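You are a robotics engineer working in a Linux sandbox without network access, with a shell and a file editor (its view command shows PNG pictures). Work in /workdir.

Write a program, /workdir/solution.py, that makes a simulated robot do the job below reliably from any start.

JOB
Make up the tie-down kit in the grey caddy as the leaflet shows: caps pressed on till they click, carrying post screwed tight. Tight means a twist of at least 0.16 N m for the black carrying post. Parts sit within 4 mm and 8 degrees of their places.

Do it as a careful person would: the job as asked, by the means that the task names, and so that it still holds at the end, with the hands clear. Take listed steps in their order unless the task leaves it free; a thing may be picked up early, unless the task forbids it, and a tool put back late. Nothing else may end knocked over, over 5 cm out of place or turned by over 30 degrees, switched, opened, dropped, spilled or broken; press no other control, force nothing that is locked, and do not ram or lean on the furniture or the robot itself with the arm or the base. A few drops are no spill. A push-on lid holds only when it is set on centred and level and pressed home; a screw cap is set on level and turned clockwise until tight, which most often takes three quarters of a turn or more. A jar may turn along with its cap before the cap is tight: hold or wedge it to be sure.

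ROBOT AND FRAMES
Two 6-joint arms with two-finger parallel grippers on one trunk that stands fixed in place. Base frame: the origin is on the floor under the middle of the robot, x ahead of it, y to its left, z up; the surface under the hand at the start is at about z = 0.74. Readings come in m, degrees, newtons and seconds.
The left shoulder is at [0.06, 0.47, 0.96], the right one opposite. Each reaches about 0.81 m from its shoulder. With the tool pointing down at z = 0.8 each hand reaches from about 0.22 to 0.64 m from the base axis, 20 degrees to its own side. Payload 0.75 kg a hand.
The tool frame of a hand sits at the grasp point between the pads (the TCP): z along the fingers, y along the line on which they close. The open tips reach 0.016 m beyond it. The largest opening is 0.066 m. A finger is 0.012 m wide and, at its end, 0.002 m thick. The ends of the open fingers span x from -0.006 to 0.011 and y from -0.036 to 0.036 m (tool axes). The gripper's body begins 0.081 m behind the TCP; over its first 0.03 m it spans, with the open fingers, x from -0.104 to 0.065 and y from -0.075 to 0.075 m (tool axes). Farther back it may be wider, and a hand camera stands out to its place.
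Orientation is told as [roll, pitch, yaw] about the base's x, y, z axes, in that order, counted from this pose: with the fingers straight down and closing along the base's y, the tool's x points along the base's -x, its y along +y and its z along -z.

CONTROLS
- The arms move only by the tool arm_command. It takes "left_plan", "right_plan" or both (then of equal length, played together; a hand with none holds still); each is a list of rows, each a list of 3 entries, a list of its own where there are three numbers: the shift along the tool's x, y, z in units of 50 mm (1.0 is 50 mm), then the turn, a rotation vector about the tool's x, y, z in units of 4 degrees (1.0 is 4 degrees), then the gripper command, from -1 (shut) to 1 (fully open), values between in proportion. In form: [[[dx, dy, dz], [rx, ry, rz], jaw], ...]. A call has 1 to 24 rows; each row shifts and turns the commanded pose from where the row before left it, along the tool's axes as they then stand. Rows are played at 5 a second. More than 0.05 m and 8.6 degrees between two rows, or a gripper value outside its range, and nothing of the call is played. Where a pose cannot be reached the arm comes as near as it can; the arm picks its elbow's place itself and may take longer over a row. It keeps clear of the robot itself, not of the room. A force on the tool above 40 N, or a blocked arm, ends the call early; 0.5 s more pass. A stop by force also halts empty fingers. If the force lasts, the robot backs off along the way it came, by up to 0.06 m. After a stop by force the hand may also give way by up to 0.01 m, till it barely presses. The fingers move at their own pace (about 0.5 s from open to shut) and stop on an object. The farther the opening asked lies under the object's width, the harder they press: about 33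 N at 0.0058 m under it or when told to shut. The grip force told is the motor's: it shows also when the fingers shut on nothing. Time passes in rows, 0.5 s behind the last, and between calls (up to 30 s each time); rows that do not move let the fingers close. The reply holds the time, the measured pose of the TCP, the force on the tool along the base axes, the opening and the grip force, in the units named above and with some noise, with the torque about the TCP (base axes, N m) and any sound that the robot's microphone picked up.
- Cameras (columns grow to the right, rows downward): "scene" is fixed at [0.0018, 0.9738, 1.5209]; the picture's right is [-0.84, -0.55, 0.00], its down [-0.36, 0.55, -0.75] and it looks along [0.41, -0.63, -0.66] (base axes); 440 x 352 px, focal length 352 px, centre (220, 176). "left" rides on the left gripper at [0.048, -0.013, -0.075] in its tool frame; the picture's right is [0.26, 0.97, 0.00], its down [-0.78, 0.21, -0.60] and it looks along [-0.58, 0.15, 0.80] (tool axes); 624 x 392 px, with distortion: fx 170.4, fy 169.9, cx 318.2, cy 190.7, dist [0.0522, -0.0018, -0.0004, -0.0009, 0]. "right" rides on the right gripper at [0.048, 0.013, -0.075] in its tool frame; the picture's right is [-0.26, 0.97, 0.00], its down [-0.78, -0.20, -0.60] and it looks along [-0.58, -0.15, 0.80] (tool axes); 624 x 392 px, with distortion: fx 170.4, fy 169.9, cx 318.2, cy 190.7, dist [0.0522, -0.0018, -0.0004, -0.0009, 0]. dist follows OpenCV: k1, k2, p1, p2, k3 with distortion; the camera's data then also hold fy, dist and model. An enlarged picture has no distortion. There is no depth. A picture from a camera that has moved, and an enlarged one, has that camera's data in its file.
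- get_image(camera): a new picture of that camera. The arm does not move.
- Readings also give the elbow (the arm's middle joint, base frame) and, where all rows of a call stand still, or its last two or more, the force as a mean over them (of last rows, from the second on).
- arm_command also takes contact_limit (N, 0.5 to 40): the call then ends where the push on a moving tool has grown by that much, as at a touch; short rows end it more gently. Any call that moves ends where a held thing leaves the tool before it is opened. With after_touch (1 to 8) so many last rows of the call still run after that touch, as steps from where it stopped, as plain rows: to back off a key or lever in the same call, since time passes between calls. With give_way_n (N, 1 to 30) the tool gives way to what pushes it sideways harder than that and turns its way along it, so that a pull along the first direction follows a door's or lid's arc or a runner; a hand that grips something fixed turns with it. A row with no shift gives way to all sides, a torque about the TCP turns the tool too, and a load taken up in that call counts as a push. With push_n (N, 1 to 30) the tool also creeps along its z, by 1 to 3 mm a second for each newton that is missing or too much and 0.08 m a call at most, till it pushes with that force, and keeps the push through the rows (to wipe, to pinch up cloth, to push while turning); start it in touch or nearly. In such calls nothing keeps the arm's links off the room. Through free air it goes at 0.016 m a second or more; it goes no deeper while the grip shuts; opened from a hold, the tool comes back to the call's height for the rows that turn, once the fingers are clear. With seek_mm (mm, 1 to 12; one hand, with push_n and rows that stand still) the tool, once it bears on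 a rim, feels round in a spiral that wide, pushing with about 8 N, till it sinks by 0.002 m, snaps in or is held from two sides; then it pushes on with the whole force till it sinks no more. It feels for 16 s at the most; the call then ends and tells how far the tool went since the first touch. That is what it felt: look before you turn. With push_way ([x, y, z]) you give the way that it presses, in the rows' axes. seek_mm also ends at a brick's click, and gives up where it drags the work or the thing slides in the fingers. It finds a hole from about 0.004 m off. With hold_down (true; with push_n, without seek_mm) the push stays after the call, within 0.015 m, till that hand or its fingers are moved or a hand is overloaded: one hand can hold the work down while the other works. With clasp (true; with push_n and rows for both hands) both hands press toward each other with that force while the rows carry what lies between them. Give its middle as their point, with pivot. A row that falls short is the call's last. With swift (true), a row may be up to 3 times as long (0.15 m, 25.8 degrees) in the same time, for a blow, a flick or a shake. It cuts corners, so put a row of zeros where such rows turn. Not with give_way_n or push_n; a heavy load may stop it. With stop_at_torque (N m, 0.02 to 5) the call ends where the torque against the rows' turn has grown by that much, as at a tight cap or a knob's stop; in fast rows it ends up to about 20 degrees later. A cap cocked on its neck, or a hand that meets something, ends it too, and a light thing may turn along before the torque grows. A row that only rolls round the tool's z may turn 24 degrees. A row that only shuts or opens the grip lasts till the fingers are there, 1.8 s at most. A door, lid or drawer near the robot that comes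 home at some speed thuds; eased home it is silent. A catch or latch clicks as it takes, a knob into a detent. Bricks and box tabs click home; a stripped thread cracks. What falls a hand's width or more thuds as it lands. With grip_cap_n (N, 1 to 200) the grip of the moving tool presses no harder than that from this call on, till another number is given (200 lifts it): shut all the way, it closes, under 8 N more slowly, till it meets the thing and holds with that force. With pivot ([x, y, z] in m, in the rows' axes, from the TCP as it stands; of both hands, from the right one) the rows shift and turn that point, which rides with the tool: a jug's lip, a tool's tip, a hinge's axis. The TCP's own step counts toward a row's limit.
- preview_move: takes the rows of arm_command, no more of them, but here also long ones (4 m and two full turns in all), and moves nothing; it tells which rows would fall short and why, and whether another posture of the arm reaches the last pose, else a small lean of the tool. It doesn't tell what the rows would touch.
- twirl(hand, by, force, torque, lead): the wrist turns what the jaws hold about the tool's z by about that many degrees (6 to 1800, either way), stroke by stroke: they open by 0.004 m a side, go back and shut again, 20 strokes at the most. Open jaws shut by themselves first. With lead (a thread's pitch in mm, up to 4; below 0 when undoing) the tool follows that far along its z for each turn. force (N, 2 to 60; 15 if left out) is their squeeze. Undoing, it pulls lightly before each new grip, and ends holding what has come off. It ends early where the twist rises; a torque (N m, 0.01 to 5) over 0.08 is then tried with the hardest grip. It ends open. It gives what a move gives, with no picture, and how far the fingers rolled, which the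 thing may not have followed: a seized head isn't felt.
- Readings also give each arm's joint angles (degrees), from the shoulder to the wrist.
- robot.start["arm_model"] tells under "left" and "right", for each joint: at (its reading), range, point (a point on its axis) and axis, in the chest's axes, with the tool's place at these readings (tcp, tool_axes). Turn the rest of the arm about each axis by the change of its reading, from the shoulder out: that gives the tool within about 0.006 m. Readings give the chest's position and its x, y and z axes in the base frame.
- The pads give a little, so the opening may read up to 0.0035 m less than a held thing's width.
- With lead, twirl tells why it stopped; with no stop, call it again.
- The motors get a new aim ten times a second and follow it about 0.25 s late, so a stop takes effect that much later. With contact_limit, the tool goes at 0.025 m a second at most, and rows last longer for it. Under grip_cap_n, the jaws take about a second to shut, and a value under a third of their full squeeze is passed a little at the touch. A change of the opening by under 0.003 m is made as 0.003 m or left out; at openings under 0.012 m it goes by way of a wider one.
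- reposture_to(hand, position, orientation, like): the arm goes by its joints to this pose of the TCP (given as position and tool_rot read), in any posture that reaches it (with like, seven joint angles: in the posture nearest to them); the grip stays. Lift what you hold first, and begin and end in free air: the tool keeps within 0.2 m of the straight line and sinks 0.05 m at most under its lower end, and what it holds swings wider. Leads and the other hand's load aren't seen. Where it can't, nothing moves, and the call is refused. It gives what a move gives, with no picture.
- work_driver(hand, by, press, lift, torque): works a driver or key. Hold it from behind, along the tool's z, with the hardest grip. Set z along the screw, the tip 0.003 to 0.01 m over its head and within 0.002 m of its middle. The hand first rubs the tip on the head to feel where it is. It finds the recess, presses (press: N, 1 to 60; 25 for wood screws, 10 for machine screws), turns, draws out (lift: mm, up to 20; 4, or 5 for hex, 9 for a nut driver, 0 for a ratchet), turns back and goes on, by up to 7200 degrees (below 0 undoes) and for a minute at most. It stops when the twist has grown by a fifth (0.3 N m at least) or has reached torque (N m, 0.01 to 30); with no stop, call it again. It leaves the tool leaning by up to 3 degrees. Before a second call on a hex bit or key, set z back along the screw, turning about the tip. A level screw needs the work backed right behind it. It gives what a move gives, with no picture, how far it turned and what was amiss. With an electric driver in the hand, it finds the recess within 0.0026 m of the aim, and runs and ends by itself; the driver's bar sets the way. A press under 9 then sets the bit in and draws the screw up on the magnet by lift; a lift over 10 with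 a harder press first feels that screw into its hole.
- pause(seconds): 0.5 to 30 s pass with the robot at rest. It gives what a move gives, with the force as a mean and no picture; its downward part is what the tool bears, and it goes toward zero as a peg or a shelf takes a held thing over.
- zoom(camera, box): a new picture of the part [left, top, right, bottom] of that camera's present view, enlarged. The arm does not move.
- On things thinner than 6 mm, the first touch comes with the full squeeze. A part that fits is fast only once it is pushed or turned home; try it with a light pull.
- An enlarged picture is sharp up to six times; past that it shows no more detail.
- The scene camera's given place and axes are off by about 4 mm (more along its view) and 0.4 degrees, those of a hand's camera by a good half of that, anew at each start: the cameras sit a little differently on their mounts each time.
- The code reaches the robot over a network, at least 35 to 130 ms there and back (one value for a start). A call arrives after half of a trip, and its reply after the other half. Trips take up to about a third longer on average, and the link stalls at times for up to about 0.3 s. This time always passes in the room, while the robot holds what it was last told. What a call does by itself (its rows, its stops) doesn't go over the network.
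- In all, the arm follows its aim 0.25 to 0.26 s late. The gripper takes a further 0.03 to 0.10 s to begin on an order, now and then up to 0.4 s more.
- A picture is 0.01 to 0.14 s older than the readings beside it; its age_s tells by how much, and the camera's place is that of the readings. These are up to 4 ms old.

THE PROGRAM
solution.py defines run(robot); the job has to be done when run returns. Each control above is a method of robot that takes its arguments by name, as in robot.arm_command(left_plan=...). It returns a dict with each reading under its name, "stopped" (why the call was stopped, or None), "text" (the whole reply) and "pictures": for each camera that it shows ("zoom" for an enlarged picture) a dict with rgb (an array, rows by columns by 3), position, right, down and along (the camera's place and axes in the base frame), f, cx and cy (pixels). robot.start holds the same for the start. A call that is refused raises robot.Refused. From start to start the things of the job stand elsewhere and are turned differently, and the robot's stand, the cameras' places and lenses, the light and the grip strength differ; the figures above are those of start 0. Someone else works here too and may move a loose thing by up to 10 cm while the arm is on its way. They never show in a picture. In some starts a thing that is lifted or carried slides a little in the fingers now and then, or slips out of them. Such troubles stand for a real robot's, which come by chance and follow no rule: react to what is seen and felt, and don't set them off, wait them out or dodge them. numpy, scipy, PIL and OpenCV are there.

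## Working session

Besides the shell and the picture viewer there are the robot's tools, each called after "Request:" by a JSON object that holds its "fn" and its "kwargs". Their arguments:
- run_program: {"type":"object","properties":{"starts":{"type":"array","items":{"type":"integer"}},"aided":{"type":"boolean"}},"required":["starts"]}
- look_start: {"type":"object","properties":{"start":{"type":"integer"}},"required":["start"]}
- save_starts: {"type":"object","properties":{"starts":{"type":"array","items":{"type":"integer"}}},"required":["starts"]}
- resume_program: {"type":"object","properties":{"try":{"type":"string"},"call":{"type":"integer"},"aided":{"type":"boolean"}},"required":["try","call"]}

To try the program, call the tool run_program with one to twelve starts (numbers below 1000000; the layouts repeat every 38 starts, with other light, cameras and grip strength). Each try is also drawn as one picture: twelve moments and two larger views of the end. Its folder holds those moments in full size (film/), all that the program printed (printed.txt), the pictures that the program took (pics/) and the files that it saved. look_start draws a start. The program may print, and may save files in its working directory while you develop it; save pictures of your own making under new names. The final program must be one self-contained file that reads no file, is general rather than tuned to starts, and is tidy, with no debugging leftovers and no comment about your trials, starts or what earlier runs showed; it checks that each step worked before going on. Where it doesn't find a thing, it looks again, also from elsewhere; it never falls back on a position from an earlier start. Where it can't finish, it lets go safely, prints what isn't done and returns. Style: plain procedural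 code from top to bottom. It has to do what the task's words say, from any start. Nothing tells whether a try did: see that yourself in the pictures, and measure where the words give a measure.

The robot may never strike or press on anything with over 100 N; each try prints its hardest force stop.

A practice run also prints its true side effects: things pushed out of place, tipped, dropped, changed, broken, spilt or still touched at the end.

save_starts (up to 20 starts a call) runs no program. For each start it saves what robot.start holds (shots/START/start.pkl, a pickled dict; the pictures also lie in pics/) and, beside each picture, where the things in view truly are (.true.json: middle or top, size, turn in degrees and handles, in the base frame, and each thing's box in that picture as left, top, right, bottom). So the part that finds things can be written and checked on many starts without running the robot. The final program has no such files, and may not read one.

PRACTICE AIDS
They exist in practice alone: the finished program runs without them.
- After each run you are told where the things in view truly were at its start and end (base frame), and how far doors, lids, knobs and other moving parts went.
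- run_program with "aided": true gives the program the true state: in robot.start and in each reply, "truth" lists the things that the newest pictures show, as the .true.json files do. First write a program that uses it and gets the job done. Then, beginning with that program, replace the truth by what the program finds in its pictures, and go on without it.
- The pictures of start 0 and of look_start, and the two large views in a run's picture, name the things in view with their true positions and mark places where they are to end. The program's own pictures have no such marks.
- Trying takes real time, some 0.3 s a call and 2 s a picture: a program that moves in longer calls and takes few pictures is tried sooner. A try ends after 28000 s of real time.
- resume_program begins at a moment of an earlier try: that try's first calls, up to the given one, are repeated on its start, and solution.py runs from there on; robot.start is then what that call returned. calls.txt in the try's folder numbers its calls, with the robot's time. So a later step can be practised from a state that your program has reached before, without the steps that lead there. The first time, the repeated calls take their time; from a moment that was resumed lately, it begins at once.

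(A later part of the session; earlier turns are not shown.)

```bash
cd /workdir; cat src/60_plan.py src/70_do.py
```

```text
# ---------------------------------------------------------------- room for the hands, and the choice of grasps

PINCH = np.array([3, 0, 12]) * MM
TIP = np.array([[-4, 0, 16], [10, 0, 16]]) * MM
TILTS = (0, 10, 20, 28, 35, 42, 49, 56)
STEEP = TILTS[3:]
BLOCKED = 100.0


def grasps(x, y, z, toe, yaws, width, cost=0.0, tilts=TILTS, final=True):
    """Ways to pinch a point of a part, with the fingertips no lower than toe; the tool leans about the closing line.

    A grasp that isn't final only serves to bring the part to a better place on the table.
    """
    found = []
    for yaw in yaws:
        for tilt in sorted({sign * tilt for tilt in tilts for sign in (-1, 1)}):
            G = flat(x * MM, y * MM, z * MM, yaw * DEG) @ spin(1, tilt * DEG) @ DOWN @ shift(*-PINCH)
            G = raised(G, max(0, toe * MM - apply(G, TIP)[:, 2].min()))
            found.append({"pose": G, "width": width * MM, "cost": cost, "final": final, "play": (2.5 if width < 10 else 4.5) * MM})
    return found


GRASPS = {
    "buckle": (grasps(0, 11, 7, 2.5, (90, -90), 34) + grasps(0, -5, 7, 2.5, (90, -90), 34, 1.0)
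               + grasps(12, 0, 6, 2, (0, 180), 46, 2.0) + grasps(-12, 0, 6, 2, (0, 180), 46, 2.0)
               + grasps(0, 0, 7, 2.5, (65, 115, -65, -115), 38, 8.0, STEEP, False)),
    "hook": (grasps(-5, -4.2, 4, 0.7, (-28, 152), 8) + grasps(-11, -1, 4, 0.7, (-28, 152), 8, 0.1)
             + grasps(25.5, 0, 4, 0.7, (0, 180, 18, 198), 44, 1.2) + grasps(-34, 0, 4, 0.7, (15, 195, 45, 225), 28, 7.0)
             + [grasp for a in (-20, 10, 35) for grasp in grasps(25.5 + 18 * np.cos(a * DEG), 18 * np.sin(a * DEG), 4, 0.7,
                                                                 (a + 90, a - 90), 8.5, 3.0, STEEP, False)]),
    "blue": grasps(0, 0, 11, 5, (0,), 54),
    "yellow": grasps(0, 0, 11, 5, (0,), 54),
    "cap": grasps(0, 0, 7, 2.5, (0,), 30),
    "guard": (grasps(-4, 19, 33, 26, (180,), 4) + grasps(19, -4, 33, 26, (-90,), 4)
              + grasps(-4, 19, 33, 26, (0,), 4, 1.2) + grasps(19, -4, 33, 26, (90,), 4, 1.2)
              + grasps(-4, 19, 33, 26, (155, 205, 25, -25), 6, 8.0, STEEP, False)
              + grasps(19, -4, 33, 26, (-65, -115, 65, 115), 6, 8.0, STEEP, False)),
    "post": (grasps(-3, 0, 87, 0, (0,), 39.5, 0.0, (0,))
             + grasps(0, 0, 90, 0, (0,), 39.5, 0.0, (20, 30, 38, 45, 52, 60, 75, 90, 105, 120, 135), False)),
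    "caddy": [grasp for side in (-1, 1) for along in np.linspace(-1, 1, 9)
              for grasp in grasps(105 * along, 98 * side, 18, 11, (0, 180), 4, 0.0, TILTS[:5])
              + grasps(158 * side, 48 * along, 18, 11, (90, -90), 4, 0.0, TILTS[:5])],
}
TURNS = {kind: spin(2, np.arange(0, 360, 15 if kind in ROUND + ("post",) else 360) * DEG) for kind in GRASPS}


def lowest_tip(T):
    """Where the shut fingertips of a tool in this pose first touch a level top."""
    tips = apply(T, TIP)
    return tips[tips[:, 2] < tips[:, 2].min() + 1.5 * MM].mean(0)


def wide_gap(width):
    return np.minimum(OPEN, width + 13 * MM)


def easy_gap(width):
    return np.maximum(width + 5 * MM, 14 * MM)


def hand_outline():
    """Points on the underside of a shut hand, in the tool frame, and which way each moves as the fingers open."""
    fingers = [(x, side * y, 16 - back, side)
               for back in (0, 4, 8, 13, 19, 26, 34, 43, 58, 84) for side in (-1, 1)
               for x in np.linspace(max(-22, -4 - 0.31 * back), min(27, 10 + 0.25 * back), 4)
               for y in (min(0.09 * back, 5), min(27, 2 + 0.43 * back))]
    body = [(x, y, z, 0) for x0, x1, half, z in ((-22, 22, 75, -81), (35, 65, 28, -74), (-104, -40, 36, -100), (-104, -104, 36, -150))
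            for x in np.linspace(x0, x1, 5) for y in np.linspace(-half, half, half // 6)]
    points = np.unique(np.array(fingers + body), axis=0)
    return points[:, :3] * MM, points[:, 3:] * [0, 0.5, 0]


HAND_POINTS, OPENING = hand_outline()
BODY = HAND_POINTS[:, 2] < -0.05

# Balls round the hand and the wrist (x, y, z, radius), with the margin that the robot keeps to itself.
BALLS = np.array([(x, side * y, z, r) for side in (-1, 1) for x, y, z, r in (
    (2, 33, 10, 21), (0, 31, -29, 41), (0, 40, -85, 53), (60, 14, -88, 22), (-104, 17, -115, 25), (0, 10, -145, 50), (0, 0, -195, 52))]) * MM


def off_robot(poses):
    """By how much a hand in each of these poses keeps clear of the arms' base plate and of their feet."""
    x, y, z = np.moveaxis(placed(poses, BALLS[:, :3]), -1, 0)
    plate = norm(np.maximum([x - 0.165, z - 0.83], 0), axis=0)
    feet = norm(np.maximum([x - 0.152, np.abs(np.abs(y) - 0.47) - 0.07, z - 0.92], 0), axis=0)
    return (np.minimum(plate, feet) - BALLS[:, 3]).min(-1)


def draw_heights(skip=None):
    """Maps, to the millimetre, how high the known things stand, and how deep each place lies in unknown ground."""
    caddy = caddy_pose()
    pieces = [(apply(pose, solid), 1) for kind, pose in [("caddy", caddy)] + in_caddy(caddy) for solid in SOLIDS[kind]]
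    pieces += [(apply(part["pose"], POINTS[part["kind"]]), 7) for part in loose + doubtful if part is not skip]
    heights = np.kron(cell["bin"], np.full((4, 4), BIN_HEIGHT, np.float32))
    for points, margin in sorted(pieces, key=lambda piece: piece[0][:, 2].max()):
        hull = cv2.convexHull(np.round((points[:, :2] - ORIGIN) / MM)[:, ::-1].astype(np.int32))
        cv2.fillConvexPoly(heights, hull, points[:, 2].max() - TABLE)
        cv2.polylines(heights, [hull], True, points[:, 2].max() - TABLE, margin)
    heights[:168] = 0.09
    cell["heights"] = heights
    cell["near"] = cv2.dilate(heights, cv2.getStructuringElement(cv2.MORPH_ELLIPSE, (9, 9)))
    cell["unknown"] = cv2.distanceTransform((~cell["bare"]).astype(np.uint8), cv2.DIST_L2, 3) * GRID
    unseen = np.kron(cell["unknown"] > 0.01, np.ones((4, 4), np.float32))
    cell["around"] = cv2.dilate(np.maximum(heights, 0.05 * unseen), np.ones((37, 37), np.uint8))


def height_at(name, points):
    index = np.clip(np.round((points[..., :2] - ORIGIN) / MM).astype(int), 0, [999, 1999])
    return cell[name][index[..., 0], index[..., 1]]


def overhang(X):
    """A cost for reaching over ground that was never seen bare; the robot's own side of the table is known."""
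    depth = map_value("unknown", X) * (X[..., 0] > 0.24)
    slack = np.clip((X[..., 2] - TABLE - 0.07) * 0.3, 0, None) + 0.005
    return (np.clip(depth - slack, 0, None).max(-1) / 0.02) ** 1.5


def nearness(X):
    """A cost for a hand whose outline X comes near things; BLOCKED where it would touch them."""
    over = X[..., 2] - TABLE - BODY * 0.006
    return (BLOCKED * (over < height_at("heights", X) - 0.0005).any(-1)
            + np.minimum((over < height_at("near", X) - 0.003).sum(-1) * 0.2, 1.5)
            + 0.5 * (over < height_at("around", X) + 0.005)[:, BODY].any(-1) + overhang(X))


def costs(hand, poses, gap):
    """How awkward it is to have the tool in each of these poses, with the fingers so far apart."""
    ok = (np.abs(poses[..., 2, 1]) < 0.12) & (poses[..., 2, 2] < -0.25)
    q = joints_for(hand, poses[ok])
    room = np.minimum(leeway(q), leeway(joints_for(hand, raised(poses[ok], 0.04))))
    ok[ok] = room > 0
    q, room, poses, gaps = q[room > 0], room[room > 0], poses[ok], np.broadcast_to(gap, ok.shape)[ok]
    near = [nearness(placed(poses[n:n + 300], HAND_POINTS + OPENING * gaps[n:n + 300, None, None]))
            for n in range(0, len(poses) + 1, 300)]
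    clear = np.minimum(off_robot(poses), off_robot(lookout(poses)))
    result = np.full(ok.shape, BLOCKED)
    result[ok] = (np.concatenate(near) + (np.arccos(np.clip(-poses[:, 2, 2], -1, 1)) / (35 * DEG)) ** 2
                  + np.where(clear < 0, BLOCKED, np.clip(2 - clear / 0.008, 0, None))
                  + np.clip(1 - room / (20 * DEG), 0, 1) ** 2 * 1.5 + 0.05 * q[:, 5] ** 2)
    return result


def can_be_at(hand, T):
    """Whether the arm reaches a pose about, with the hand's body clear of the table, the things and the robot."""
    body = apply(T, HAND_POINTS[BODY])
    clear = off_robot(T) > -3 * MM and (body[:, 2] - TABLE > height_at("heights", body) + 3 * MM).all()
    return clear and leeway(joints_for(hand, T)) > -2.5 * DEG


def lookout(tools):
    """Where a hand looks from before it grasps."""
    return raised(tools @ shift(0, 0, -0.03), 0.018)


def poised(hand, tools):
    """Whether the hand stands about at the lookout of each of these grasps."""
    D = inv(tool(hand)) @ lookout(tools)
    return (norm(D[..., :3, 3], axis=-1) < 0.025) & (np.trace(D, axis1=-2, axis2=-1) > 2 + 2 * np.cos(25 * DEG))


def grasp_costs(kind, poses, gap, detour=0.0):
    """The costs by pose of the part, hand, grasp and turn of a round part; detour is that of a hand that isn't poised."""
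    held, width, cost = (np.array([[grasp[key]] for grasp in GRASPS[kind]]) for key in ("pose", "width", "cost"))
    tools = np.array(poses)[:, None, None] @ TURNS[kind] @ held
    return np.stack([costs(hand, tools, gap(width)) + cost / 2 + detour * ~poised(hand, tools) for hand in HANDS], 1)


def chosen(kind, cost):
    """The hand and the grasp for the least of the costs by hand, grasp and turn."""
    h, g, t = np.unravel_index(cost.argmin(), cost.shape)
    return HANDS[h], dict(GRASPS[kind][g], pose=TURNS[kind][t] @ GRASPS[kind][g]["pose"])


def free_spots():
    """Bare places of the table where a part may be set down in between: in the reach of both hands, and of each alone."""
    taken = ~cell["bare"] | (cell["near"][::4, ::4] > 0)
    room = cv2.distanceTransform((~taken).astype(np.uint8), cv2.DIST_L2, 5) * GRID
    free, spots = (room > 0.052) & (PLACES[..., 0] < 0.62), []
    for near in [(0.3, 0.0)] * 9 + [(0.4, 0.45), (0.4, 0.2), (0.4, -0.25)] * 3:
        if free.any():
            worth = np.minimum(room, 0.085) - 0.15 * norm(PLACES - near, axis=2) + free
            spots.append(PLACES.reshape(-1, 2)[worth.argmax()])
            free &= norm(PLACES - spots[-1], axis=2) > 0.05 + 0.15 * abs(spots[-1][1])
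    return spots


def best_stop(kind, holds, near):
    """Lays a part on the bare table as upright as may be. Each way to hold it is a cost, a hand and a grasp.

    Returns the best way with its whole cost, and the part's pose on the table.
    """
    tilts = np.arange(-72, 73, 3) * DEG
    tools = spin(1, tilts) @ DOWN
    lowest, ways = placed(tools, HAND_POINTS)[..., 2].min(1), []
    for cost, hand, grasp in holds:
        poses = tools @ inv(grasp["pose"])
        lean = lean_of(kind, poses) / DEG
        guess = cost + np.where(lean < TIPPING[kind], lean / 8, 14 + lean / 10)
        for n in np.flatnonzero(placed(poses, POINTS[kind])[..., 2].min(1) < lowest + 2 * MM):
            ways.append((guess[n] + (tilts[n] / (35 * DEG)) ** 2, guess[n], hand, grasp, poses[n]))
    turns = np.array([flat(x, y, TABLE, yaw) for x, y in free_spots() for yaw in np.arange(0, 360, 30) * DEG])
    best = (BLOCKED, HANDS[0], None, None)
    for _, cost, hand, grasp, pose in sorted(ways, key=lambda way: way[0])[:60 * bool(len(turns))]:
        stops = turns @ grounded(kind, pose)
        total = cost + costs(hand, raised(stops @ grasp["pose"], 2 * MM), easy_gap(grasp["width"]))
        total += 3 * norm(stops[:, :2, 3] - near[:2], axis=1)
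        if total.min() < best[0]:
            best = (total.min(), hand, grasp, stops[total.argmin()])
    return best


def plan_rescue(part, detour):
    """As plan, for a part that lies tipped, in the caddy or far off: it is pinched across any line that is about level."""
    kind, pose = part["kind"], part["pose"]
    slides = np.array([(0, 0, 0)] + [(-10, 0, -5), (10, 0, -5)] * (kind == "guard")) * MM
    lines = [(apply(turn @ grasp["pose"], PINCH + slide), (turn @ grasp["pose"])[:3, 1], grasp["width"], grasp["cost"] + slide.any())
             for grasp in GRASPS[kind] if grasp["pose"][2, 2] < -0.999 for turn in TURNS[kind][:12] for slide in slides]
    if kind != "post":
        lines += [(point * [1, 1, 0] + MIDDLES[kind] * [0, 0, 1], np.eye(3)[2], 2 * MIDDLES[kind][2], 2.0) for point, *_ in lines[:1]]
    floor, found = FLOOR * over_caddy(centre(kind, pose), -0.005), []
    for point, way, width, cost in lines:
        x, y, z = apply(raised(pose, -TABLE), point) / MM
        way = pose[:3, :3] @ way
        for skew in (0, -15, 15, -30, 30) * int(abs(way[2]) < 0.55):
            yaw = np.arctan2(way[1], way[0]) / DEG + skew
            found += grasps(x, y, z - 1, floor + 0.7, (yaw - 90, yaw + 90), width / MM + 3 + 10 * abs(way[2]) + abs(skew) / 10,
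                            cost + 6 * abs(way[2]) + abs(skew) / 4, TILTS + (63,))
    tools = raised(np.array([grasp["pose"] for grasp in found]).reshape(-1, 4, 4), TABLE)
    gaps = wide_gap(np.array([grasp["width"] for grasp in found]))
    holds = [(cost + grasp["cost"], hand, dict(grasp, pose=inv(pose) @ T, play=0.03)) for hand in HANDS
             for cost, grasp, T in zip(costs(hand, tools, gaps) + detour * ~poised(hand, tools), found, tools) if cost < BLOCKED]
    return best_stop(kind, sorted(holds, key=lambda hold: hold[0])[:300], pose[:3, 3])


def plan_drag(part, detour):
    """As plan, for a flat part that is too far off or under the plate's lip: the shut fingertips press on it and drag it."""
    kind, pose = part["kind"], part["pose"]
    tops = np.vstack([solid.mean(0) + (solid - solid.mean(0)) * (kind != "hook") * 0.72 for solid in SOLIDS[kind]])
    tops = tops[np.unique(np.round(tops[:, :2] / 0.01), axis=0, return_index=True)[1]]
    spots = apply(pose, tops * [1, 1, 0] + MIDDLES[kind] * [0, 0, 2])
    leans = [grasp["pose"] for grasp in grasps(0, 0, 0, 0, range(0, 360, 15), 0, 0.0, (20, 35, 49, 56, 60))]
    tools = np.array([shift(*spot - lowest_tip(T)) @ T for spot in spots for T in leans])
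    cost = np.array([costs(hand, tools, 0.0) + detour * ~poised(hand, tools) for hand in HANDS])
    h, n = np.unravel_index(cost.argmin(), cost.shape)
    ways = np.array([shift(*way) for mm in (30, 55) for way in ring(0, 0, 0, mm, 16)])
    bumps = (height_at("heights", placed(ways @ pose, POINTS[kind])) > 0).mean(1)
    after = costs(HANDS[h], ways @ tools[n], 0.0) + 200 * bumps + grasp_costs(kind, ways @ pose, wide_gap).min((1, 2, 3)) / 2
    return cost.min() + 8, HANDS[h], {"pose": inv(pose) @ tools[n], "width": 0.0}, ways[after.argmin()] @ pose


def plan(part, seat, detour=0.0):
    """The next leg of a part's way to its seat: the cost of the whole way, the hand, the tool's pose on the part
    and the part's pose on the table at the end of this leg (None where it goes straight to its seat)."""
    kind = part["kind"]
    draw_heights(skip=part)
    if part["stray"]:
        return plan_rescue(part, detour)
    take = grasp_costs(kind, [part["pose"]], wide_gap, detour)[0]
    finish = grasp_costs(kind, [caddy_pose() @ seat], easy_gap)[0].min(-1)
    finish[:, [not grasp["final"] for grasp in GRASPS[kind]]] = BLOCKED
    onward, stop = finish, None
    if (take.min(-1) + finish).min() > 3:
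        yaws = np.arange(0, 360, 360 if kind in ROUND else 20) * DEG
        stops = [flat(x, y, TABLE, yaw) @ rest for x, y in free_spots() for rest in RESTS[kind]
                 for yaw in (yaws[:1] if kind == "post" and rest[2, 2] > 0.9 else yaws)]
        if stops:
            there = grasp_costs(kind, stops, wide_gap).min(-1)
            via = np.full_like(finish, BLOCKED)
            for _ in range(2):
                ways = there + (there + np.minimum(finish, via)).min((1, 2), keepdims=True) + 2.5
                via = ways.min(0)
            if (take.min(-1) + via).min() < (take.min(-1) + finish).min():
                onward, stop = via, ways.argmin(0)
    total = take + onward[..., None]
    if finish.min() >= BLOCKED:
        raise Trouble(f"the {kind}'s seat is out of reach")
    if total.min() >= BLOCKED:
        rescue, under_lip = plan_rescue(part, detour), centre(kind, part["pose"])[0] < LIP + 0.04
        return rescue if kind in ("guard", "post") or rescue[0] < BLOCKED and not under_lip else plan_drag(part, detour)
    return total.min(), *chosen(kind, total), None if stop is None else stops[stop.flat[total.min(-1).argmin()]]

# ---------------------------------------------------------------- getting about and looking round

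VIEWS = {"left": ((-20, 0.3, -15, 0), (10, 0.3, -15, 0), (10, 0.3, -15, 45), (10, 0.3, 0, 30), (0, 0.4, 10, 0),
                  (0, 0.55, 20, 0), (-15, 0.55, 20, 0), (-60, 0.55, 20, -90), (-45, 0.4, 10, 0),
                  (-45, 0.42, -15, 135), (-5, 0.38, -15, 155)),
         "right": ((-20, 0.3, -15, 0), (-30, 0.3, -15, -45), (-45, 0.3, -15, -45), (-60, 0.5, 15, 45),
                   (-50, 0.55, 20, 0), (-40, 0.5, 15, 45), (-35, 0.5, 15, 0), (-45, 0.42, -15, -135), (-5, 0.38, -15, -155))}


def posture(hand, outward, radius, tilt, turn=0, z=1.0):
    """A pose of the tool in its arm's plane; the angles are in degrees."""
    x, y, _ = shoulder(hand)
    return (flat(x, y, z, outward * SIDE[hand] * DEG) @ shift(radius, 0, 0)
            @ spin(1, -tilt * DEG) @ DOWN @ spin(2, turn * DEG))


def swing(hand, goal, gap=None):
    """Goes by the joints to a pose high above the table, from another one."""
    arms[hand]["parked"] = False
    follow(hand, sweep(hand, arms[hand]["q"], joints_for(hand, goal)), gap)


def routes(hand, start, goal):
    """Ways between two poses of the tool: by the joints, or turning about one axis either way round; also bent aside."""
    t = np.linspace(0, 1, 41)[:, None]
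    a, b = (within_limits(joints_for(hand, T)) for T in (start, goal))
    ways = [true_tool(hand, a + (b - a) * t)]
    turn = Rotation.from_matrix(goal[:3, :3] @ start[:3, :3].T).as_rotvec()
    for whole in (turn, turn * (1 - 2 * np.pi / (norm(turn) + 1e-9))):
        ways.append(start + (goal - start) * t[..., None])
        ways[-1][:, :3, :3] = Rotation.from_rotvec(whole * t).as_matrix() @ start[:3, :3]
    for aside in np.vstack([np.zeros(3), ring(0, 0, 0, 70, 8), ring(0, 0, 0, 140, 8)]):
        for way in ways:
            poses = way.copy()
            poses[:, :3, 3] += aside * np.sin(np.pi * t)
            yield poses


def travel(hand, goal, gap=None):
    """Takes the hand to a pose, over all that stands in the way. A load is carried slowly, level and low."""
    arm, start = arms[hand], tool(hand)
    load, points = arm["load"], HAND_POINTS + OPENING * max(arm["gap"], gap or 0)
    if load:
        points = np.vstack([points, apply(load["held"], POINTS[load["kind"]][::len(POINTS[load["kind"]]) // 40 + 1])])
    margin, step, slope = (0.014, 0.022, 1.0) if load else (0.03, 0.035, 0.6)
    best = (np.inf,)
    for poses in routes(hand, start, goal):
        X = placed(poses, points)
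        lift = (TABLE + height_at("around", X) + margin - X[..., 2]).max(1)
        needed = poses[:, 2, 3] + (lift if load else np.maximum(lift, 0))
        needed[[0, -1]] = np.maximum(needed, poses[:, 2, 3])[[0, -1]]
        way = np.cumsum(np.r_[0, norm(np.diff(X[..., :2], axis=0), axis=2).mean(1)])
        poses[:, 2, 3] = (needed - slope * np.clip(np.abs(way - way[:, None]) - 0.01, 0, None)).max(1)
        wanted = joints_for(hand, poses)
        q = within_limits(wanted)
        tools = true_tool(hand, q)
        X = placed(tools, points)
        rows = np.maximum(norm(np.diff(poses[:, :3, 3], axis=0), axis=1) / step, np.abs(np.diff(q, axis=0)).max(1) / (7.5 * DEG))
        risk = 1 + 8 * overhang(X)
        if load:
            carried = poses @ load["held"]
            risk += ((X[..., 2].min(1) - TABLE) / 0.03 + 1.5 * over_caddy(carried[:, :3, 3], 0.02)
                     + lean_of(load["kind"], carried) / (20 * DEG))
        grazes = (X[..., 2] - TABLE < height_at("around", X) + margin / 2).any(1) | (off_robot(tools) < 3 * MM)
        cost = rows @ risk[1:] + 500 * grazes.sum() + 300 * np.abs(q - wanted).max() + 1000 * (rows.max() > 4)
        if cost < best[0]:
            best = cost, poses, q, np.cumsum(np.r_[0, rows + 1e-6])
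    _, poses, q, run = best
    across = list(np.stack([np.interp(eased(run[-1]) * run[-1], run, angles) for angles in q.T], 1))
    up, down = (line(hand, A, B, step) if norm(A - B) > 2 * MM else [] for A, B in ((start, poses[0]), (poses[-1], goal)))
    arm["parked"] = False
    follow(hand, up + across + down, gap)
    resync(hand, arm["aim"])


def park(hand):
    if not arms[hand]["parked"]:
        (travel if "heights" in cell else swing)(hand, posture(hand, -5, 0.25, 0, 0, 1.03))
        arms[hand]["parked"] = True


def clear_way_for(hand):
    park(HANDS[1 - HANDS.index(hand)])


def look_round(hand):
    """Wide pictures from high above this hand's half of the table."""
    clear_way_for(hand)
    pics = []
    for view in VIEWS[hand]:
        (travel if "heights" in cell else swing)(hand, posture(hand, *view), OPEN)
        stay(hand)
        pics.append(look(hand))
        if "mat" not in arms[hand]:
            arms[hand]["tips"].append(look(hand, tool(hand)[:3, 3], 2.2))
    if "mat" not in arms[hand]:
        arms[hand]["mat"] = mat_colour(pics)
        calibrate_fingers(arms[hand]["tips"])
    return pics


def learn_from(pic):
    """Learns from a picture that should show the caddy; returns whether it shows that the caddy isn't there."""
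    if share_in_view(pic, caddy_pose()) < 0.3:
        return False
    T, found, info = sight_caddy(pic, caddy_pose(), True)
    return not (found > 0.55 and learn(pic, T, info))


def calibrate(hand):
    """Looks at the caddy from postures like those of the work, to learn how far off this arm's readings are."""
    clear_way_for(hand)
    for aside, short, tilt, turn in ((0, 0.1, 0, 0), (8, 0.04, 0, 60), (-8, 0.04, 0, -60), (0, 0.12, 30, 0), (0, 0.16, 15, 0)):
        middle = caddy_pose()[:3, 3]
        x, y = middle[:2] - shoulder(hand)[:2]
        outward = (np.arctan2(y, x) / DEG - aside) * SIDE[hand]
        radius = min(np.hypot(x, y) - short, 0.52 + 0.004 * tilt)
        goal = posture(hand, outward, radius, tilt, turn, np.clip(0.71 + 0.75 * (np.hypot(x, y) - radius), 0.88, 1.0))
        if costs(hand, goal[None], OPEN)[0] < 5:
            travel(hand, goal)
            stay(hand)
            if learn_from(look(hand, middle, 1.3)) and learn_from(look(hand)):
                find_caddy(hand)


def survey():
    """Finds the caddy, the loose parts and the bare table."""
    pics = look_round("right") + look_round("left")
    if not locate_caddy(pics):
        raise Trouble("the caddy wasn't found")
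    for pic in pics:
        learn_from(pic)
    for hand in HANDS:
        if not arms[hand].get("calibrated"):
            map_table(pics)
            draw_heights()
            calibrate(hand)
            arms[hand]["calibrated"] = True
    map_table(pics)
    loose[:] = doubtful[:] = []
    note_parts(pics)
    for kind, pose in [("caddy", caddy_pose())] + [(part["kind"], part["pose"]) for part in loose]:
        clear_ground(kind, pose)
    cell["was bare"] = cell["bare"] | cell.get("was bare", False)
    return pics


def clear_ground(kind, pose):
    """Ground that a known thing covers or hides isn't unknown."""
    hull = cv2.convexHull(np.round((apply(pose, POINTS[kind])[:, :2] - ORIGIN) / GRID)[:, ::-1].astype(np.int32))
    cell["bare"] |= (grown(cv2.fillConvexPoly(np.zeros_like(cell["table"]), hull, 1), 5) & cell["table"]) > 0


def look_near(hand, place, count=3):
    """Wide pictures from above a place of the table: the clearest view first, and then from well apart."""
    clear_way_for(hand)
    arm = arms[hand]
    x, y = place[:2] - shoulder(hand)[:2]
    far = np.hypot(x, y)
    views = np.array([posture(hand, (np.arctan2(y, x) + aside / far) / DEG * SIDE[hand], np.clip(far - short, 0.22, 0.56),
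                              np.clip((far - 0.45) * 100, 0, 25), turn, 0.92)
                      for short in (0.12, 0.04, -0.03, -0.09) for aside in (-0.07, 0, 0.07) for turn in (-45, 0, 45)])
    worth = -np.minimum(costs(hand, views, OPEN), 20) - 3 * norm(views[:, :2, 3] - place[:2], axis=1)
    round_about = place + np.vstack([ring(0, 0, 0, r) for r in (10, 30, 60, 100)])[None]
    for n, q in enumerate(joints_for(hand, views)):
        view = dict(arm["lens"], hand=hand, q=q, gap=arm["gap"] if arm["load"] else OPEN, load=arm["load"])
        worth[n] += 8 * lifted(view, hidden(view) == 0, round_about).mean()
    pics = []
    for _ in range(count):
        view = views[worth.argmax()]
        travel(hand, view, None if arm["load"] else OPEN)
        stay(hand)
        pics.append(look(hand))
        worth -= 30 * np.clip(0.12 - norm(views[:, :2, 3] - view[:2, 3], axis=1), 0, None)
    return pics


def find_caddy(hand):
    """Finds the caddy again after it has been moved."""
    before = caddy_pose()
    if not locate_caddy(look_near(hand, before[:3, 3])):
        raise Trouble("the caddy wasn't found")
    clear_ground("caddy", caddy_pose())
    draw_heights()
```

```bash
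cd /workdir; cat src/75_take.py src/80_put.py src/90_run.py
```

```text
# ---------------------------------------------------------------- taking and setting down

def grip(hand, kind, pose, grasp):
    """Shuts the fingers on a thing at a measured pose."""
    arm, goal = arms[hand], pose @ grasp["pose"]
    cell["handled"] = True
    top = TABLE + RIM * MM if kind == "caddy" else apply(pose, POINTS[kind])[:, 2].max()
    over = top - apply(goal, TIP)[:, 2].min()
    move(hand, raised(goal, over + 12 * MM), wide_gap(grasp["width"]))
    align(hand, raised(goal, over + 3 * MM), 1.5 * MM)
    lower(hand, goal)
    stay(hand, 3, 0.0)
    if abs(arm["gap"] + 1 * MM - grasp["width"]) > grasp["play"] or arm["gap"] < 1 * MM:
        stay(hand, 2, wide_gap(grasp["width"]))
        raise Trouble(f"the grip missed the {kind}")
    held = inv(grasp["pose"] @ nudge(offset(goal, tool(hand)) * [1, 0, 1, 0, 1, 0]))
    arm["load"] = {"kind": kind, "held": held, "taken": held, "width": arm["gap"] + 1 * MM, "gap": arm["gap"],
                   "pinch": shift(*PINCH) @ spin(1, np.arctan2(-goal[2, 0], -goal[2, 2]))}


def drag(hand, touch, way):
    """Presses the shut fingertips on a part and drags it along the table."""
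    move(hand, raised(touch, 0.014), 0.0)
    align(hand, raised(touch, 0.007), 1.5 * MM)
    lower(hand, raised(touch, -3 * MM))
    move(hand, shift(*way) @ tool(hand), step=0.005, push_n=5, push_way=list(-tool(hand)[2, :3]))
    resync(hand)
    move(hand, raised(tool(hand), 0.02), step=0.01)


def take(part, seat):
    """Picks a part up for the next leg of its way. Returns the hand and where the leg ends, as plan does."""
    kind, looker = part["kind"], None
    for looks in range(8):
        cell["last seen"] = part["pose"]
        cost, hand, grasp, stop = plan(part, seat, 0.25 * looks ** 2)
        if cost >= BLOCKED:
            break
        ready = looker == hand and poised(hand, part["pose"] @ grasp["pose"])
        if ready and not grasp["width"]:
            drag(hand, pose @ grasp["pose"], (stop - part["pose"])[:3, 3])
            part["pose"], looker = stop, None
            continue
        if ready:
            forget(part)
            cell["misses"] += [part] * bool(part["stray"])
            grip(hand, kind, pose, grasp)
            move(hand, raised(pose @ grasp["pose"], 0.016), step=0.01)
            return hand, stop
        clear_way_for(hand)
        draw_heights()
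        travel(hand, lookout(part["pose"] @ grasp["pose"]), OPEN)
        stay(hand)
        looker, pose = hand, inspect(hand, part)
        if pose is None:
            break
    forget(part)
    cell["misses"].append(part)
    raise Trouble(f"no way to take the {kind} to its place" if cost >= BLOCKED else f"the {kind} isn't where it was")


def holding(hand):
    load = arms[hand]["load"]
    return bool(load) and arms[hand]["gap"] > max(load["gap"] - 4 * MM, load["gap"] / 2)


def load_pose(hand):
    return tool(hand) @ arms[hand]["load"]["held"]


def refit_load(pic):
    """Refits the held part's pose in the fingers; where it doesn't show as it was taken, it has slid or swung there."""
    arm, load = arms[pic["hand"]], pic["load"]
    kind = "lever" if load["kind"] == "buckle" else load["kind"]
    pinch, usual = inv(arm["mount"]) @ load["pinch"], inv(arm["mount"]) @ load["taken"]
    cover = hidden(pic, with_load=False)

    def refit(start, mm, degrees):
        sigma = np.r_[1.8 * MM, 0.7 * MM, mm * MM, 0.8 * DEG, degrees * DEG, 0.8 * DEG]
        T, found, _ = fit(pic, kind, start, screened(pic, kind, start), sigma, (8, 5, 3.5, 2.5, 2), inv(start) @ pinch)
        shown, due = (len(edges(pic, PATTERNS[kind], pose, cover)[0]) + 1 for pose in (T, usual))
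        slid = offset(pinch, T @ inv(usual) @ pinch) * [1, 0, 1, 0, 1, 0]
        unlikely = norm(slid / spread(100, 200)) + max(0, -slid[2] - 1.5 * MM) / (10 * MM)
        return found * min(1, 1.2 * shown / due) - unlikely, T, slid

    found, T, _ = refit(usual, 0.5, 0.5)
    if found < 0.75:
        poses = pinch @ spin(1, np.arange(-36, 37, 4) * DEG) @ inv(pinch) @ usual
        shifts = grid(1 * MM, (pinch[:3, 0], -10 * MM, 10 * MM), (pinch[:3, 2], -3 * MM, 14 * MM))
        starts = scan(pic, kind, poses, shifts, cover, 2.5)[:4] + [T]
        better, moved, slid = max((refit(start, 1.8, 2.5) for start in starts), key=lambda result: result[0])
        if better > max(found + 0.15, 0.45):
            T, load["taken"] = moved, load["pinch"] @ nudge(slid) @ inv(load["pinch"]) @ load["taken"]
    load["held"] = arm["mount"] @ T


def look_at_load(hand):
    """A picture of the held part, by which its pose in the fingers is renewed."""
    load = arms[hand]["load"]
    stay(hand)
    if not holding(hand):
        raise Trouble(f"the {load['kind']} has left the fingers")
    pic = look(hand, centre(load["kind"], load_pose(hand)), 1.7)
    refit_load(pic)
    return pic


def aim_for(hand, pose):
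    """The pose for the held part, turned as suits the arm if it is round."""
    load = arms[hand]["load"]
    poses = pose @ TURNS[load["kind"]]
    tools = poses @ inv(load["held"])
    cost = costs(hand, raised(tools, 3 * MM), easy_gap(load["width"]))
    return poses[(cost + 0.15 * np.abs(joints_for(hand, tools)[:, 5] - arms[hand]["q"][5])).argmin()]


def let_go(hand, rise):
    load = arms[hand]["load"]
    arms[hand]["load"] = None
    stay(hand, 3, easy_gap(load["width"]))
    move(hand, raised(tool(hand), rise), step=0.01)


def set_down(hand, stop):
    """Puts the held part on the table; returns it as a loose part."""
    load = arms[hand]["load"]
    kind = load["kind"]
    draw_heights()
    pose = aim_for(hand, stop)
    travel(hand, raised(pose, 0.016) @ inv(load["held"]))
    look_at_load(hand)
    if not can_be_at(hand, pose @ inv(load["held"])):
        raise Trouble(f"the {kind} has swung in the fingers")
    move(hand, raised(pose, 0.012) @ inv(load["held"]))
    lower(hand, raised(pose, -1.5 * MM) @ inv(load["held"]))
    if load_pose(hand)[2, 3] > pose[2, 3] + 9 * MM and not load.get("blocked"):
        load["blocked"] = True
        raise Trouble(f"something is in the {kind}'s way")
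    cell.update({"last seen": pose, "at seat": False})
    let_go(hand, 0.04)
    if lean_of(kind, pose) > TIPPING[kind] * DEG:
        raise Trouble(f"the {kind} isn't upright yet")
    loose.append({"kind": kind, "pose": laid_flat(kind, pose), "score": 1.0, "stray": False})
    return loose[-1]


def put_aside(hand):
    """Sets the held part down on the bare table, where that is easiest."""
    load = arms[hand]["load"]
    draw_heights()
    stop = best_stop(load["kind"], [(0.0, hand, {"pose": inv(load["held"]), "width": load["width"]})], tool(hand)[:3, 3])[3]
    if stop is None:
        raise Trouble(f"there is no room to set the {load['kind']} down")
    set_down(hand, stop)

# ---------------------------------------------------------------- putting parts in

ENTRY = {"buckle": 22, "hook": 28, "blue": 69.5, "yellow": 69.5, "cap": 69.5, "guard": 25.5, "post": 24.5}
FASTENED = ("cap", "post")
PROUD = {"cap": 5 * MM, "post": 7 * MM}
PROBES = ((0, 0), (-2.2, 0), (2.2, 0), (0, -1.8), (0, 1.8), (0, 0))
REACH = {"post": 0.575, "cap": 0.615}


def caddy_in(pic, things=()):
    """The caddy's pose as this hand finds it in the picture that it has just taken, or else in a wide one."""
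    for wide, rough, enough, doubt in ((False, False, 0.55, 1), (True, False, 0.6, 1), (False, True, 0.65, 9),
                                       (True, True, 0.65, 9), (False, False, 0.42, 0)):
        view = look(pic["hand"]) if wide else pic
        T, found, info = sight_caddy(view, caddy_pose(), rough, things)
        if found > enough:
            doubt_caddy(1.5 * doubt, 0.5 * doubt)
            if learn(view, T, info):
                T = sight_caddy(view, caddy_pose(), False, things)[0] if rough else T
                draw_heights()
                return camera(view) @ T
    raise Trouble("the caddy isn't where it was")


def beyond_reach(caddy):
    """By how much a seat lies too far from the shoulders, or too near the plate. Caps and post need an upright hand."""
    places = np.array([(caddy @ seat)[:2, 3] for _, seat in SEATS[len(seated):]])
    far = np.min([norm(places - shoulder(hand)[:2], axis=1) for hand in HANDS], 0)
    reach = [REACH.get(kind, 0.665) for kind, _ in SEATS[len(seated):]]
    return max((far - reach).max(), LIP + 0.045 - places[:, 0].min())


def in_the_way(caddy):
    """How many loose parts the caddy would touch at this pose."""
    return sum((np.abs(apply(inv(caddy) @ part["pose"], POINTS[part["kind"]])[:, :2]) < [0.175, 0.115]).all(1).any()
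               for part in loose)


def slide_caddy(urgent):
    """Slides a caddy that is out of reach into reach by its wall; unless that is urgent, only where the way is free."""
    caddy = caddy_pose()
    if beyond_reach(caddy) <= 0:
        return
    slides = [shift(*way) for mm in range(15, 200, 10) for way in ring(0, 0, 0, mm, 36)]
    slide = min(slides, key=lambda slide: norm(slide[:2, 3]) + 0.03 * in_the_way(slide @ caddy)
                + 50 * max(0, beyond_reach(slide @ caddy) + 0.006))
    if in_the_way(slide @ caddy) and not urgent:
        return
    draw_heights()
    way = slide[:2, 3] / norm(slide[:2, 3])
    levers = np.array([(caddy @ grasp["pose"])[:2, 3] - caddy[:2, 3] for grasp in GRASPS["caddy"]])
    skew = 40 * np.abs(levers @ [-way[1], way[0]]) - 10 * levers @ way
    hand, grasp = chosen("caddy", grasp_costs("caddy", [caddy], wide_gap)[0] + skew[:, None])
    clear_way_for(hand)
    travel(hand, raised(caddy @ grasp["pose"], 0.08), OPEN)
    stay(hand)
    seen = caddy_in(look(hand, caddy[:3, 3], 1.2))
    if apart(seen, caddy) > 0.02:
        raise Trouble("the caddy isn't where it was")
    grip(hand, "caddy", seen, grasp)
    try:
        move(hand, slide @ tool(hand), step=0.006)
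    finally:
        let_go(hand, 0.04)
    find_caddy(hand)


def misfit(kind, pose, seat):
    """How far a part is from its seat: sideways, upward, and by what angle."""
    d = offset(seat, pose)
    lean = np.arccos(min(1, seat[:3, 2] @ pose[:3, 2]))
    return norm(d[:2]), d[2], lean if kind in ROUND + ("post",) else norm(d[3:])


def insert(hand, seat):
    """Lowers the held part onto its seat, by what the hand's camera shows. Returns with the part still held.

    Where it is blocked though the hand was on the spot, the next try is made a little to one side.
    """
    load = arms[hand]["load"]
    kind, caddy = load["kind"], caddy_pose()
    entry, foot = ENTRY[kind] * MM - seat[2, 3], POINTS[kind][POINTS[kind][:, 2] < 0.6 * MM]
    draw_heights()
    seat = inv(caddy) @ aim_for(hand, caddy @ seat)

    def over(height):
        across = tool(hand)[:3, 1]
        x, y, _ = np.array(probes[0]) * MM @ [np.cross(across, [0, 0, 1]), across]
        goal = shift(x, y, height) @ caddy @ seat @ inv(load["held"])
        if not can_be_at(hand, goal):
            raise Trouble(f"the {kind} can't be brought to its seat as it is held")
        return goal

    cell.update({"heard": "", "at seat": True})
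    probes = list(PROBES)
    travel(hand, over(entry + 0.014))
    for _ in PROBES:
        for _ in range(4):
            caddy = caddy_in(look_at_load(hand))
            if apart(tool(hand), over(0)) < 4 * MM:
                break
            move(hand, over(entry + 0.012))
        align(hand, over(entry + 0.003), 0.9 * MM)
        lower(hand, over(1 * MM))
        if "snap" in cell["heard"]:
            return
        on_the_spot = apart(tool(hand), over(0)) < 1.5 * MM
        caddy = caddy_in(look_at_load(hand))
        aside, above, angle = misfit(kind, load_pose(hand), caddy @ seat)
        heights = apply(inv(caddy @ seat) @ load_pose(hand), foot)[:, 2]
        guided = above < entry - 3 * MM if kind in FASTENED else above < 5 * MM or heights.max() < min(entry - 7 * MM, 12 * MM)
        if guided and aside < 4.5 * MM and angle < 12 * DEG:
            return
        probes = probes[int(on_the_spot):]
        move(hand, raised(tool(hand), entry + 0.012 - heights.min()), step=0.01)
    raise Trouble(f"the {kind} didn't go onto its seat")


def on_seat(hand, kind, seat, proud=0.0):
    """The pose of a part that has been let go, if it is on its seat or stands no more than proud above; else None."""
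    stay(hand, 2, max(arms[hand]["asked"], 0.05))
    place = centre(kind, caddy_pose() @ seat)
    pic = look(hand, place, np.clip(norm(place - (tool(hand) @ arms[hand]["mount"])[:3, 3]) / 0.085, 1.7, 3))
    caddy = caddy_in(pic, [(kind, caddy_pose() @ seat)])
    T = inv(camera(pic)) @ raised(caddy @ seat, proud / 2)
    sigma = np.r_[2 * MM, 2 * MM, 2 * MM + proud / 3, 2 * DEG, 2 * DEG, 4 * DEG]
    T, found, _ = best_fit(fit(pic, kind, start, screened(pic, kind, start), sigma, (10, 6, 4, 2.5, 2)) for start in T @ facets(kind))
    aside, above, angle = misfit(kind, camera(pic) @ T, caddy @ seat)
    enough, slack = {"guard": (0.4, 2.5 * MM), "hook": (0.7, 0)}.get(kind, (0.58, 0))
    if found < enough:
        return None
    sits = aside < 3.6 * MM and -3.3 * MM - slack < above < 3.4 * MM + slack + proud and angle < 7 * DEG + 10 * (slack + proud)
    return camera(pic) @ T if sits else None


def click_on(hand, seat):
    """Presses a cap that sits loose on its spindle home, with the shut fingertips and the hand as upright as can be."""
    for _ in range(3):
        if "snap" in cell["heard"]:
            return
        cap = on_seat(hand, "cap", seat, PROUD["cap"])
        if cap is None:
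            raise Trouble("the cap doesn't sit on its spindle")
        poses = cap @ TURNS["cap"][:, None] @ [grasp["pose"] for grasp in grasps(0, 0, 20, 16, (0,), 0, 0.0, range(0, 30, 4))]
        cost = costs(hand, raised(poses, 0.004), 0.0) + 30 * (1 + poses[..., 2, 2])
        touch = poses.reshape(-1, 4, 4)[cost.argmin()]
        touch = shift(*apply(cap, np.array([0, 0, 0.016])) - lowest_tip(touch)) @ touch
        travel(hand, raised(touch, 0.02), 0.0)
        align(hand, raised(touch, 0.007), 1.5 * MM)
        lower(hand, touch)
        bear_down(hand, touch)
        move(hand, raised(touch, 0.03), step=0.012)
    if "snap" not in cell["heard"]:
        raise Trouble("the cap didn't click")


def tighten(hand):
    """Turns on in small steps; returns whether the twist has come to about twice the 0.16 N m that count as tight."""
    twists = []
    while len(twists) < 20 and max(twists, default=0) < 0.42:
        wind(hand, 1, 1.5 * DEG)
        twists.append(arms[hand]["twist"])
    return twists[-1] >= 0.42 or np.mean(twists[-3:]) > 0.28


def screw_on(hand):
    """Turns the post that stands on its stud clockwise till it is tight, pressing down so that the caddy stays."""
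    arm, place, tight = arms[hand], tool(hand)[:3, 3], False
    for stroke in range(1, 12):
        while arm["q"][5] < 130 * DEG and not tight:
            free = wind(hand, min(24, int((140 - arm["q"][5] / DEG) / 3.5)), 3.5 * DEG, stop_at_torque=0.15)
            tight = (not free or arm["twist"] > 0.2) and tighten(hand)
        resync(hand)
        if tight:
            return
        stay(hand, 2, wide_gap(arm["load"]["width"]))
        roll(hand, -165 * DEG, 8 * DEG)
        move(hand, raised(shift(*place - tool(hand)[:3, 3]), -min(stroke * 1.1, 6) * MM) @ tool(hand))
        stay(hand, 3, 0.0)
        if not holding(hand):
            break
    raise Trouble("the post didn't get tight")


def grip_on_seat(kind, seat):
    """Takes hold again of a part that was left at its seat, by touch if it doesn't show well; returns the hand."""
    draw_heights()
    cost = grasp_costs(kind, [caddy_pose() @ seat], wide_gap)[0]
    cost[:, [not grasp["final"] for grasp in GRASPS[kind]]] = BLOCKED
    hand, grasp = chosen(kind, cost)
    if cost.min() >= BLOCKED:
        raise Trouble(f"the {kind}'s seat is out of reach")
    clear_way_for(hand)
    travel(hand, raised(caddy_pose() @ seat @ grasp["pose"], 0.05), OPEN)
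    seen = on_seat(hand, kind, seat, PROUD.get(kind, 0.0))
    if seen is None and kind == "post":
        raise Trouble("the post doesn't stand on its stud")
    pose = raised(caddy_pose() @ seat, 2.5 * MM)
    grip(hand, kind, pose if seen is None else shift(*(seen - pose)[:3, 3]) @ pose, grasp)
    return hand

# ---------------------------------------------------------------- the job

def begin(robot):
    cell.clear()
    cell.update(robot=robot, failures=(Trouble, robot.Refused, ValueError, cv2.error), heard="", misses=[], fallen=set(),
                state=np.zeros(33), covariance=np.diag(np.r_[ERROR_SPREAD, ERROR_SPREAD, 0, 0, 0] ** 2))
    loose[:] = doubtful[:] = seated[:] = []
    take_readings(robot.start)
    for n, hand in enumerate(HANDS):
        arm, lens = arms[hand], robot.start["pictures"][hand]
        mount = inv(forward(hand, arm["q"])) @ given_pose(lens)
        arm.update({"errors": cell["state"][15 * n:15 * n + 15], "lens": lens, "given mount": mount, "mount": mount.copy(),
                    "lag": np.zeros((2, 6)), "asked": OPEN, "load": None, "parked": False, "tips": []})
        resync(hand)
        move(hand, raised(tool(hand), max(0, 1.0 - tool(hand)[2, 3])))


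def fetch(kind, seat):
    """Gets a part of this kind into a hand that can put it on the seat, a fallen one first; returns that hand."""
    if cell["at seat"] and kind not in FASTENED and not any(part["kind"] == kind and part["stray"] for part in loose):
        cell["at seat"] = False
        hand = grip_on_seat(kind, seat)
        move(hand, raised(tool(hand), ENTRY[kind] * MM - seat[2, 3] + 0.012), step=0.01)
        put_aside(hand)
    if not any(part["kind"] == kind for part in loose):
        find_stray(survey(), kind, cell["last seen"])
    parts = [part for part in loose if part["kind"] == kind]
    if not parts:
        raise Trouble(f"no {kind} is in sight")
    part = min(parts, key=lambda part: min(plan(part, seat)[0], BLOCKED) - 5 * part["score"] - 50 * part["stray"])
    for _ in range(7):
        hand, stop = take(part, seat)
        if stop is None:
            return hand
        part = set_down(hand, stop)
    raise Trouble(f"the {kind} didn't get near enough to its seat")


def bring(kind, seat, urgent):
    """Brings a part of this kind onto its seat; returns the hand, which still holds it."""
    hand = next((hand for hand in HANDS if holding(hand)), None)
    if not hand:
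        slide_caddy(urgent or kind in FASTENED)
        hand = fetch(kind, seat)
    insert(hand, seat)
    return hand


def finish(hand, kind, seat):
    """Fastens a part that is on its seat where the leaflet asks for it, lets it go and checks that it sits well."""
    cell["last seen"] = caddy_pose() @ seat
    if kind == "post" and not holding(hand):
        hand = grip_on_seat(kind, seat)
    try:
        if kind == "post":
            screw_on(hand)
    finally:
        if arms[hand]["load"]:
            let_go(hand, 0.04)
    if kind == "cap":
        click_on(hand, seat)
    if on_seat(hand, kind, seat) is None:
        raise Trouble(f"the {kind} doesn't sit on its seat")


def recover(kind, seat):
    """After a failed step, draws the hand up and looks what has changed. Returns the hand if the part is on its seat."""
    hand = min(HANDS, key=lambda hand: arms[hand]["parked"])
    arm, caddy = arms[hand], caddy_pose()
    resync(hand)
    if arm["load"]:
        cell["last seen"] = load_pose(hand)
    if not holding(hand):
        arm["load"] = None
        stay(hand, 2, min(OPEN, max(arm["asked"], arm["gap"] + 0.008)))
    move(hand, raised(tool(hand), np.clip(TABLE + 0.13 - tool(hand)[2, 3], 0.02, 0.08)), step=0.015)
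    place = centre(kind, cell["last seen"])
    pics = look_near(hand, place)
    if sum(map(learn_from, pics)) > 1:
        find_caddy(hand)
    if arm["load"]:
        note_parts(pics)
        if norm(offset(caddy, caddy_pose()) / spread(10, 3)) < 1:
            put_aside(hand)
        return None
    if norm((place - centre(kind, caddy @ seat))[:2]) < 0.06:
        look_near(hand, centre(kind, caddy_pose() @ seat), 1)
        if on_seat(hand, kind, seat, PROUD.get(kind, 0.0)) is not None:
            return hand
    if cell["handled"] or len(misses(kind, place)) > 1:
        cell["fallen"].add(kind)
        find_stray(pics, kind, cell["last seen"])
    note_parts(pics)
    return None


def fit_in(kind, seat):
    """Does one step of the leaflet, trying again where it fails; returns whether it is done."""
    cell.update({"handled": False, "at seat": False})
    for attempt in range(18):
        try:
            hand = recover(kind, seat) if attempt else None
            finish(hand or bring(kind, seat, attempt > 1), kind, seat)
            seated.append((kind, seat))
            return True
        except cell["failures"] as trouble:
            print(trouble)
    return False


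def withdraw():
    """Sets down what is still held and takes both hands clear."""
    for hand in HANDS:
        with suppress(*cell["failures"]):
            if holding(hand):
                put_aside(hand)
        with suppress(*cell["failures"]):
            park(hand)


def run(robot):
    begin(robot)
    for _ in range(3):
        with suppress(*cell["failures"]):
            survey()
            cell["last seen"] = caddy_pose()
            break
    for kind, seat in SEATS:
        if "last seen" not in cell or not fit_in(kind, seat):
            break
    withdraw()
    left = [kind for kind, _ in SEATS[len(seated):]]
    print("Not done: " + ", ".join(left) if left else "The kit is made up.")
```

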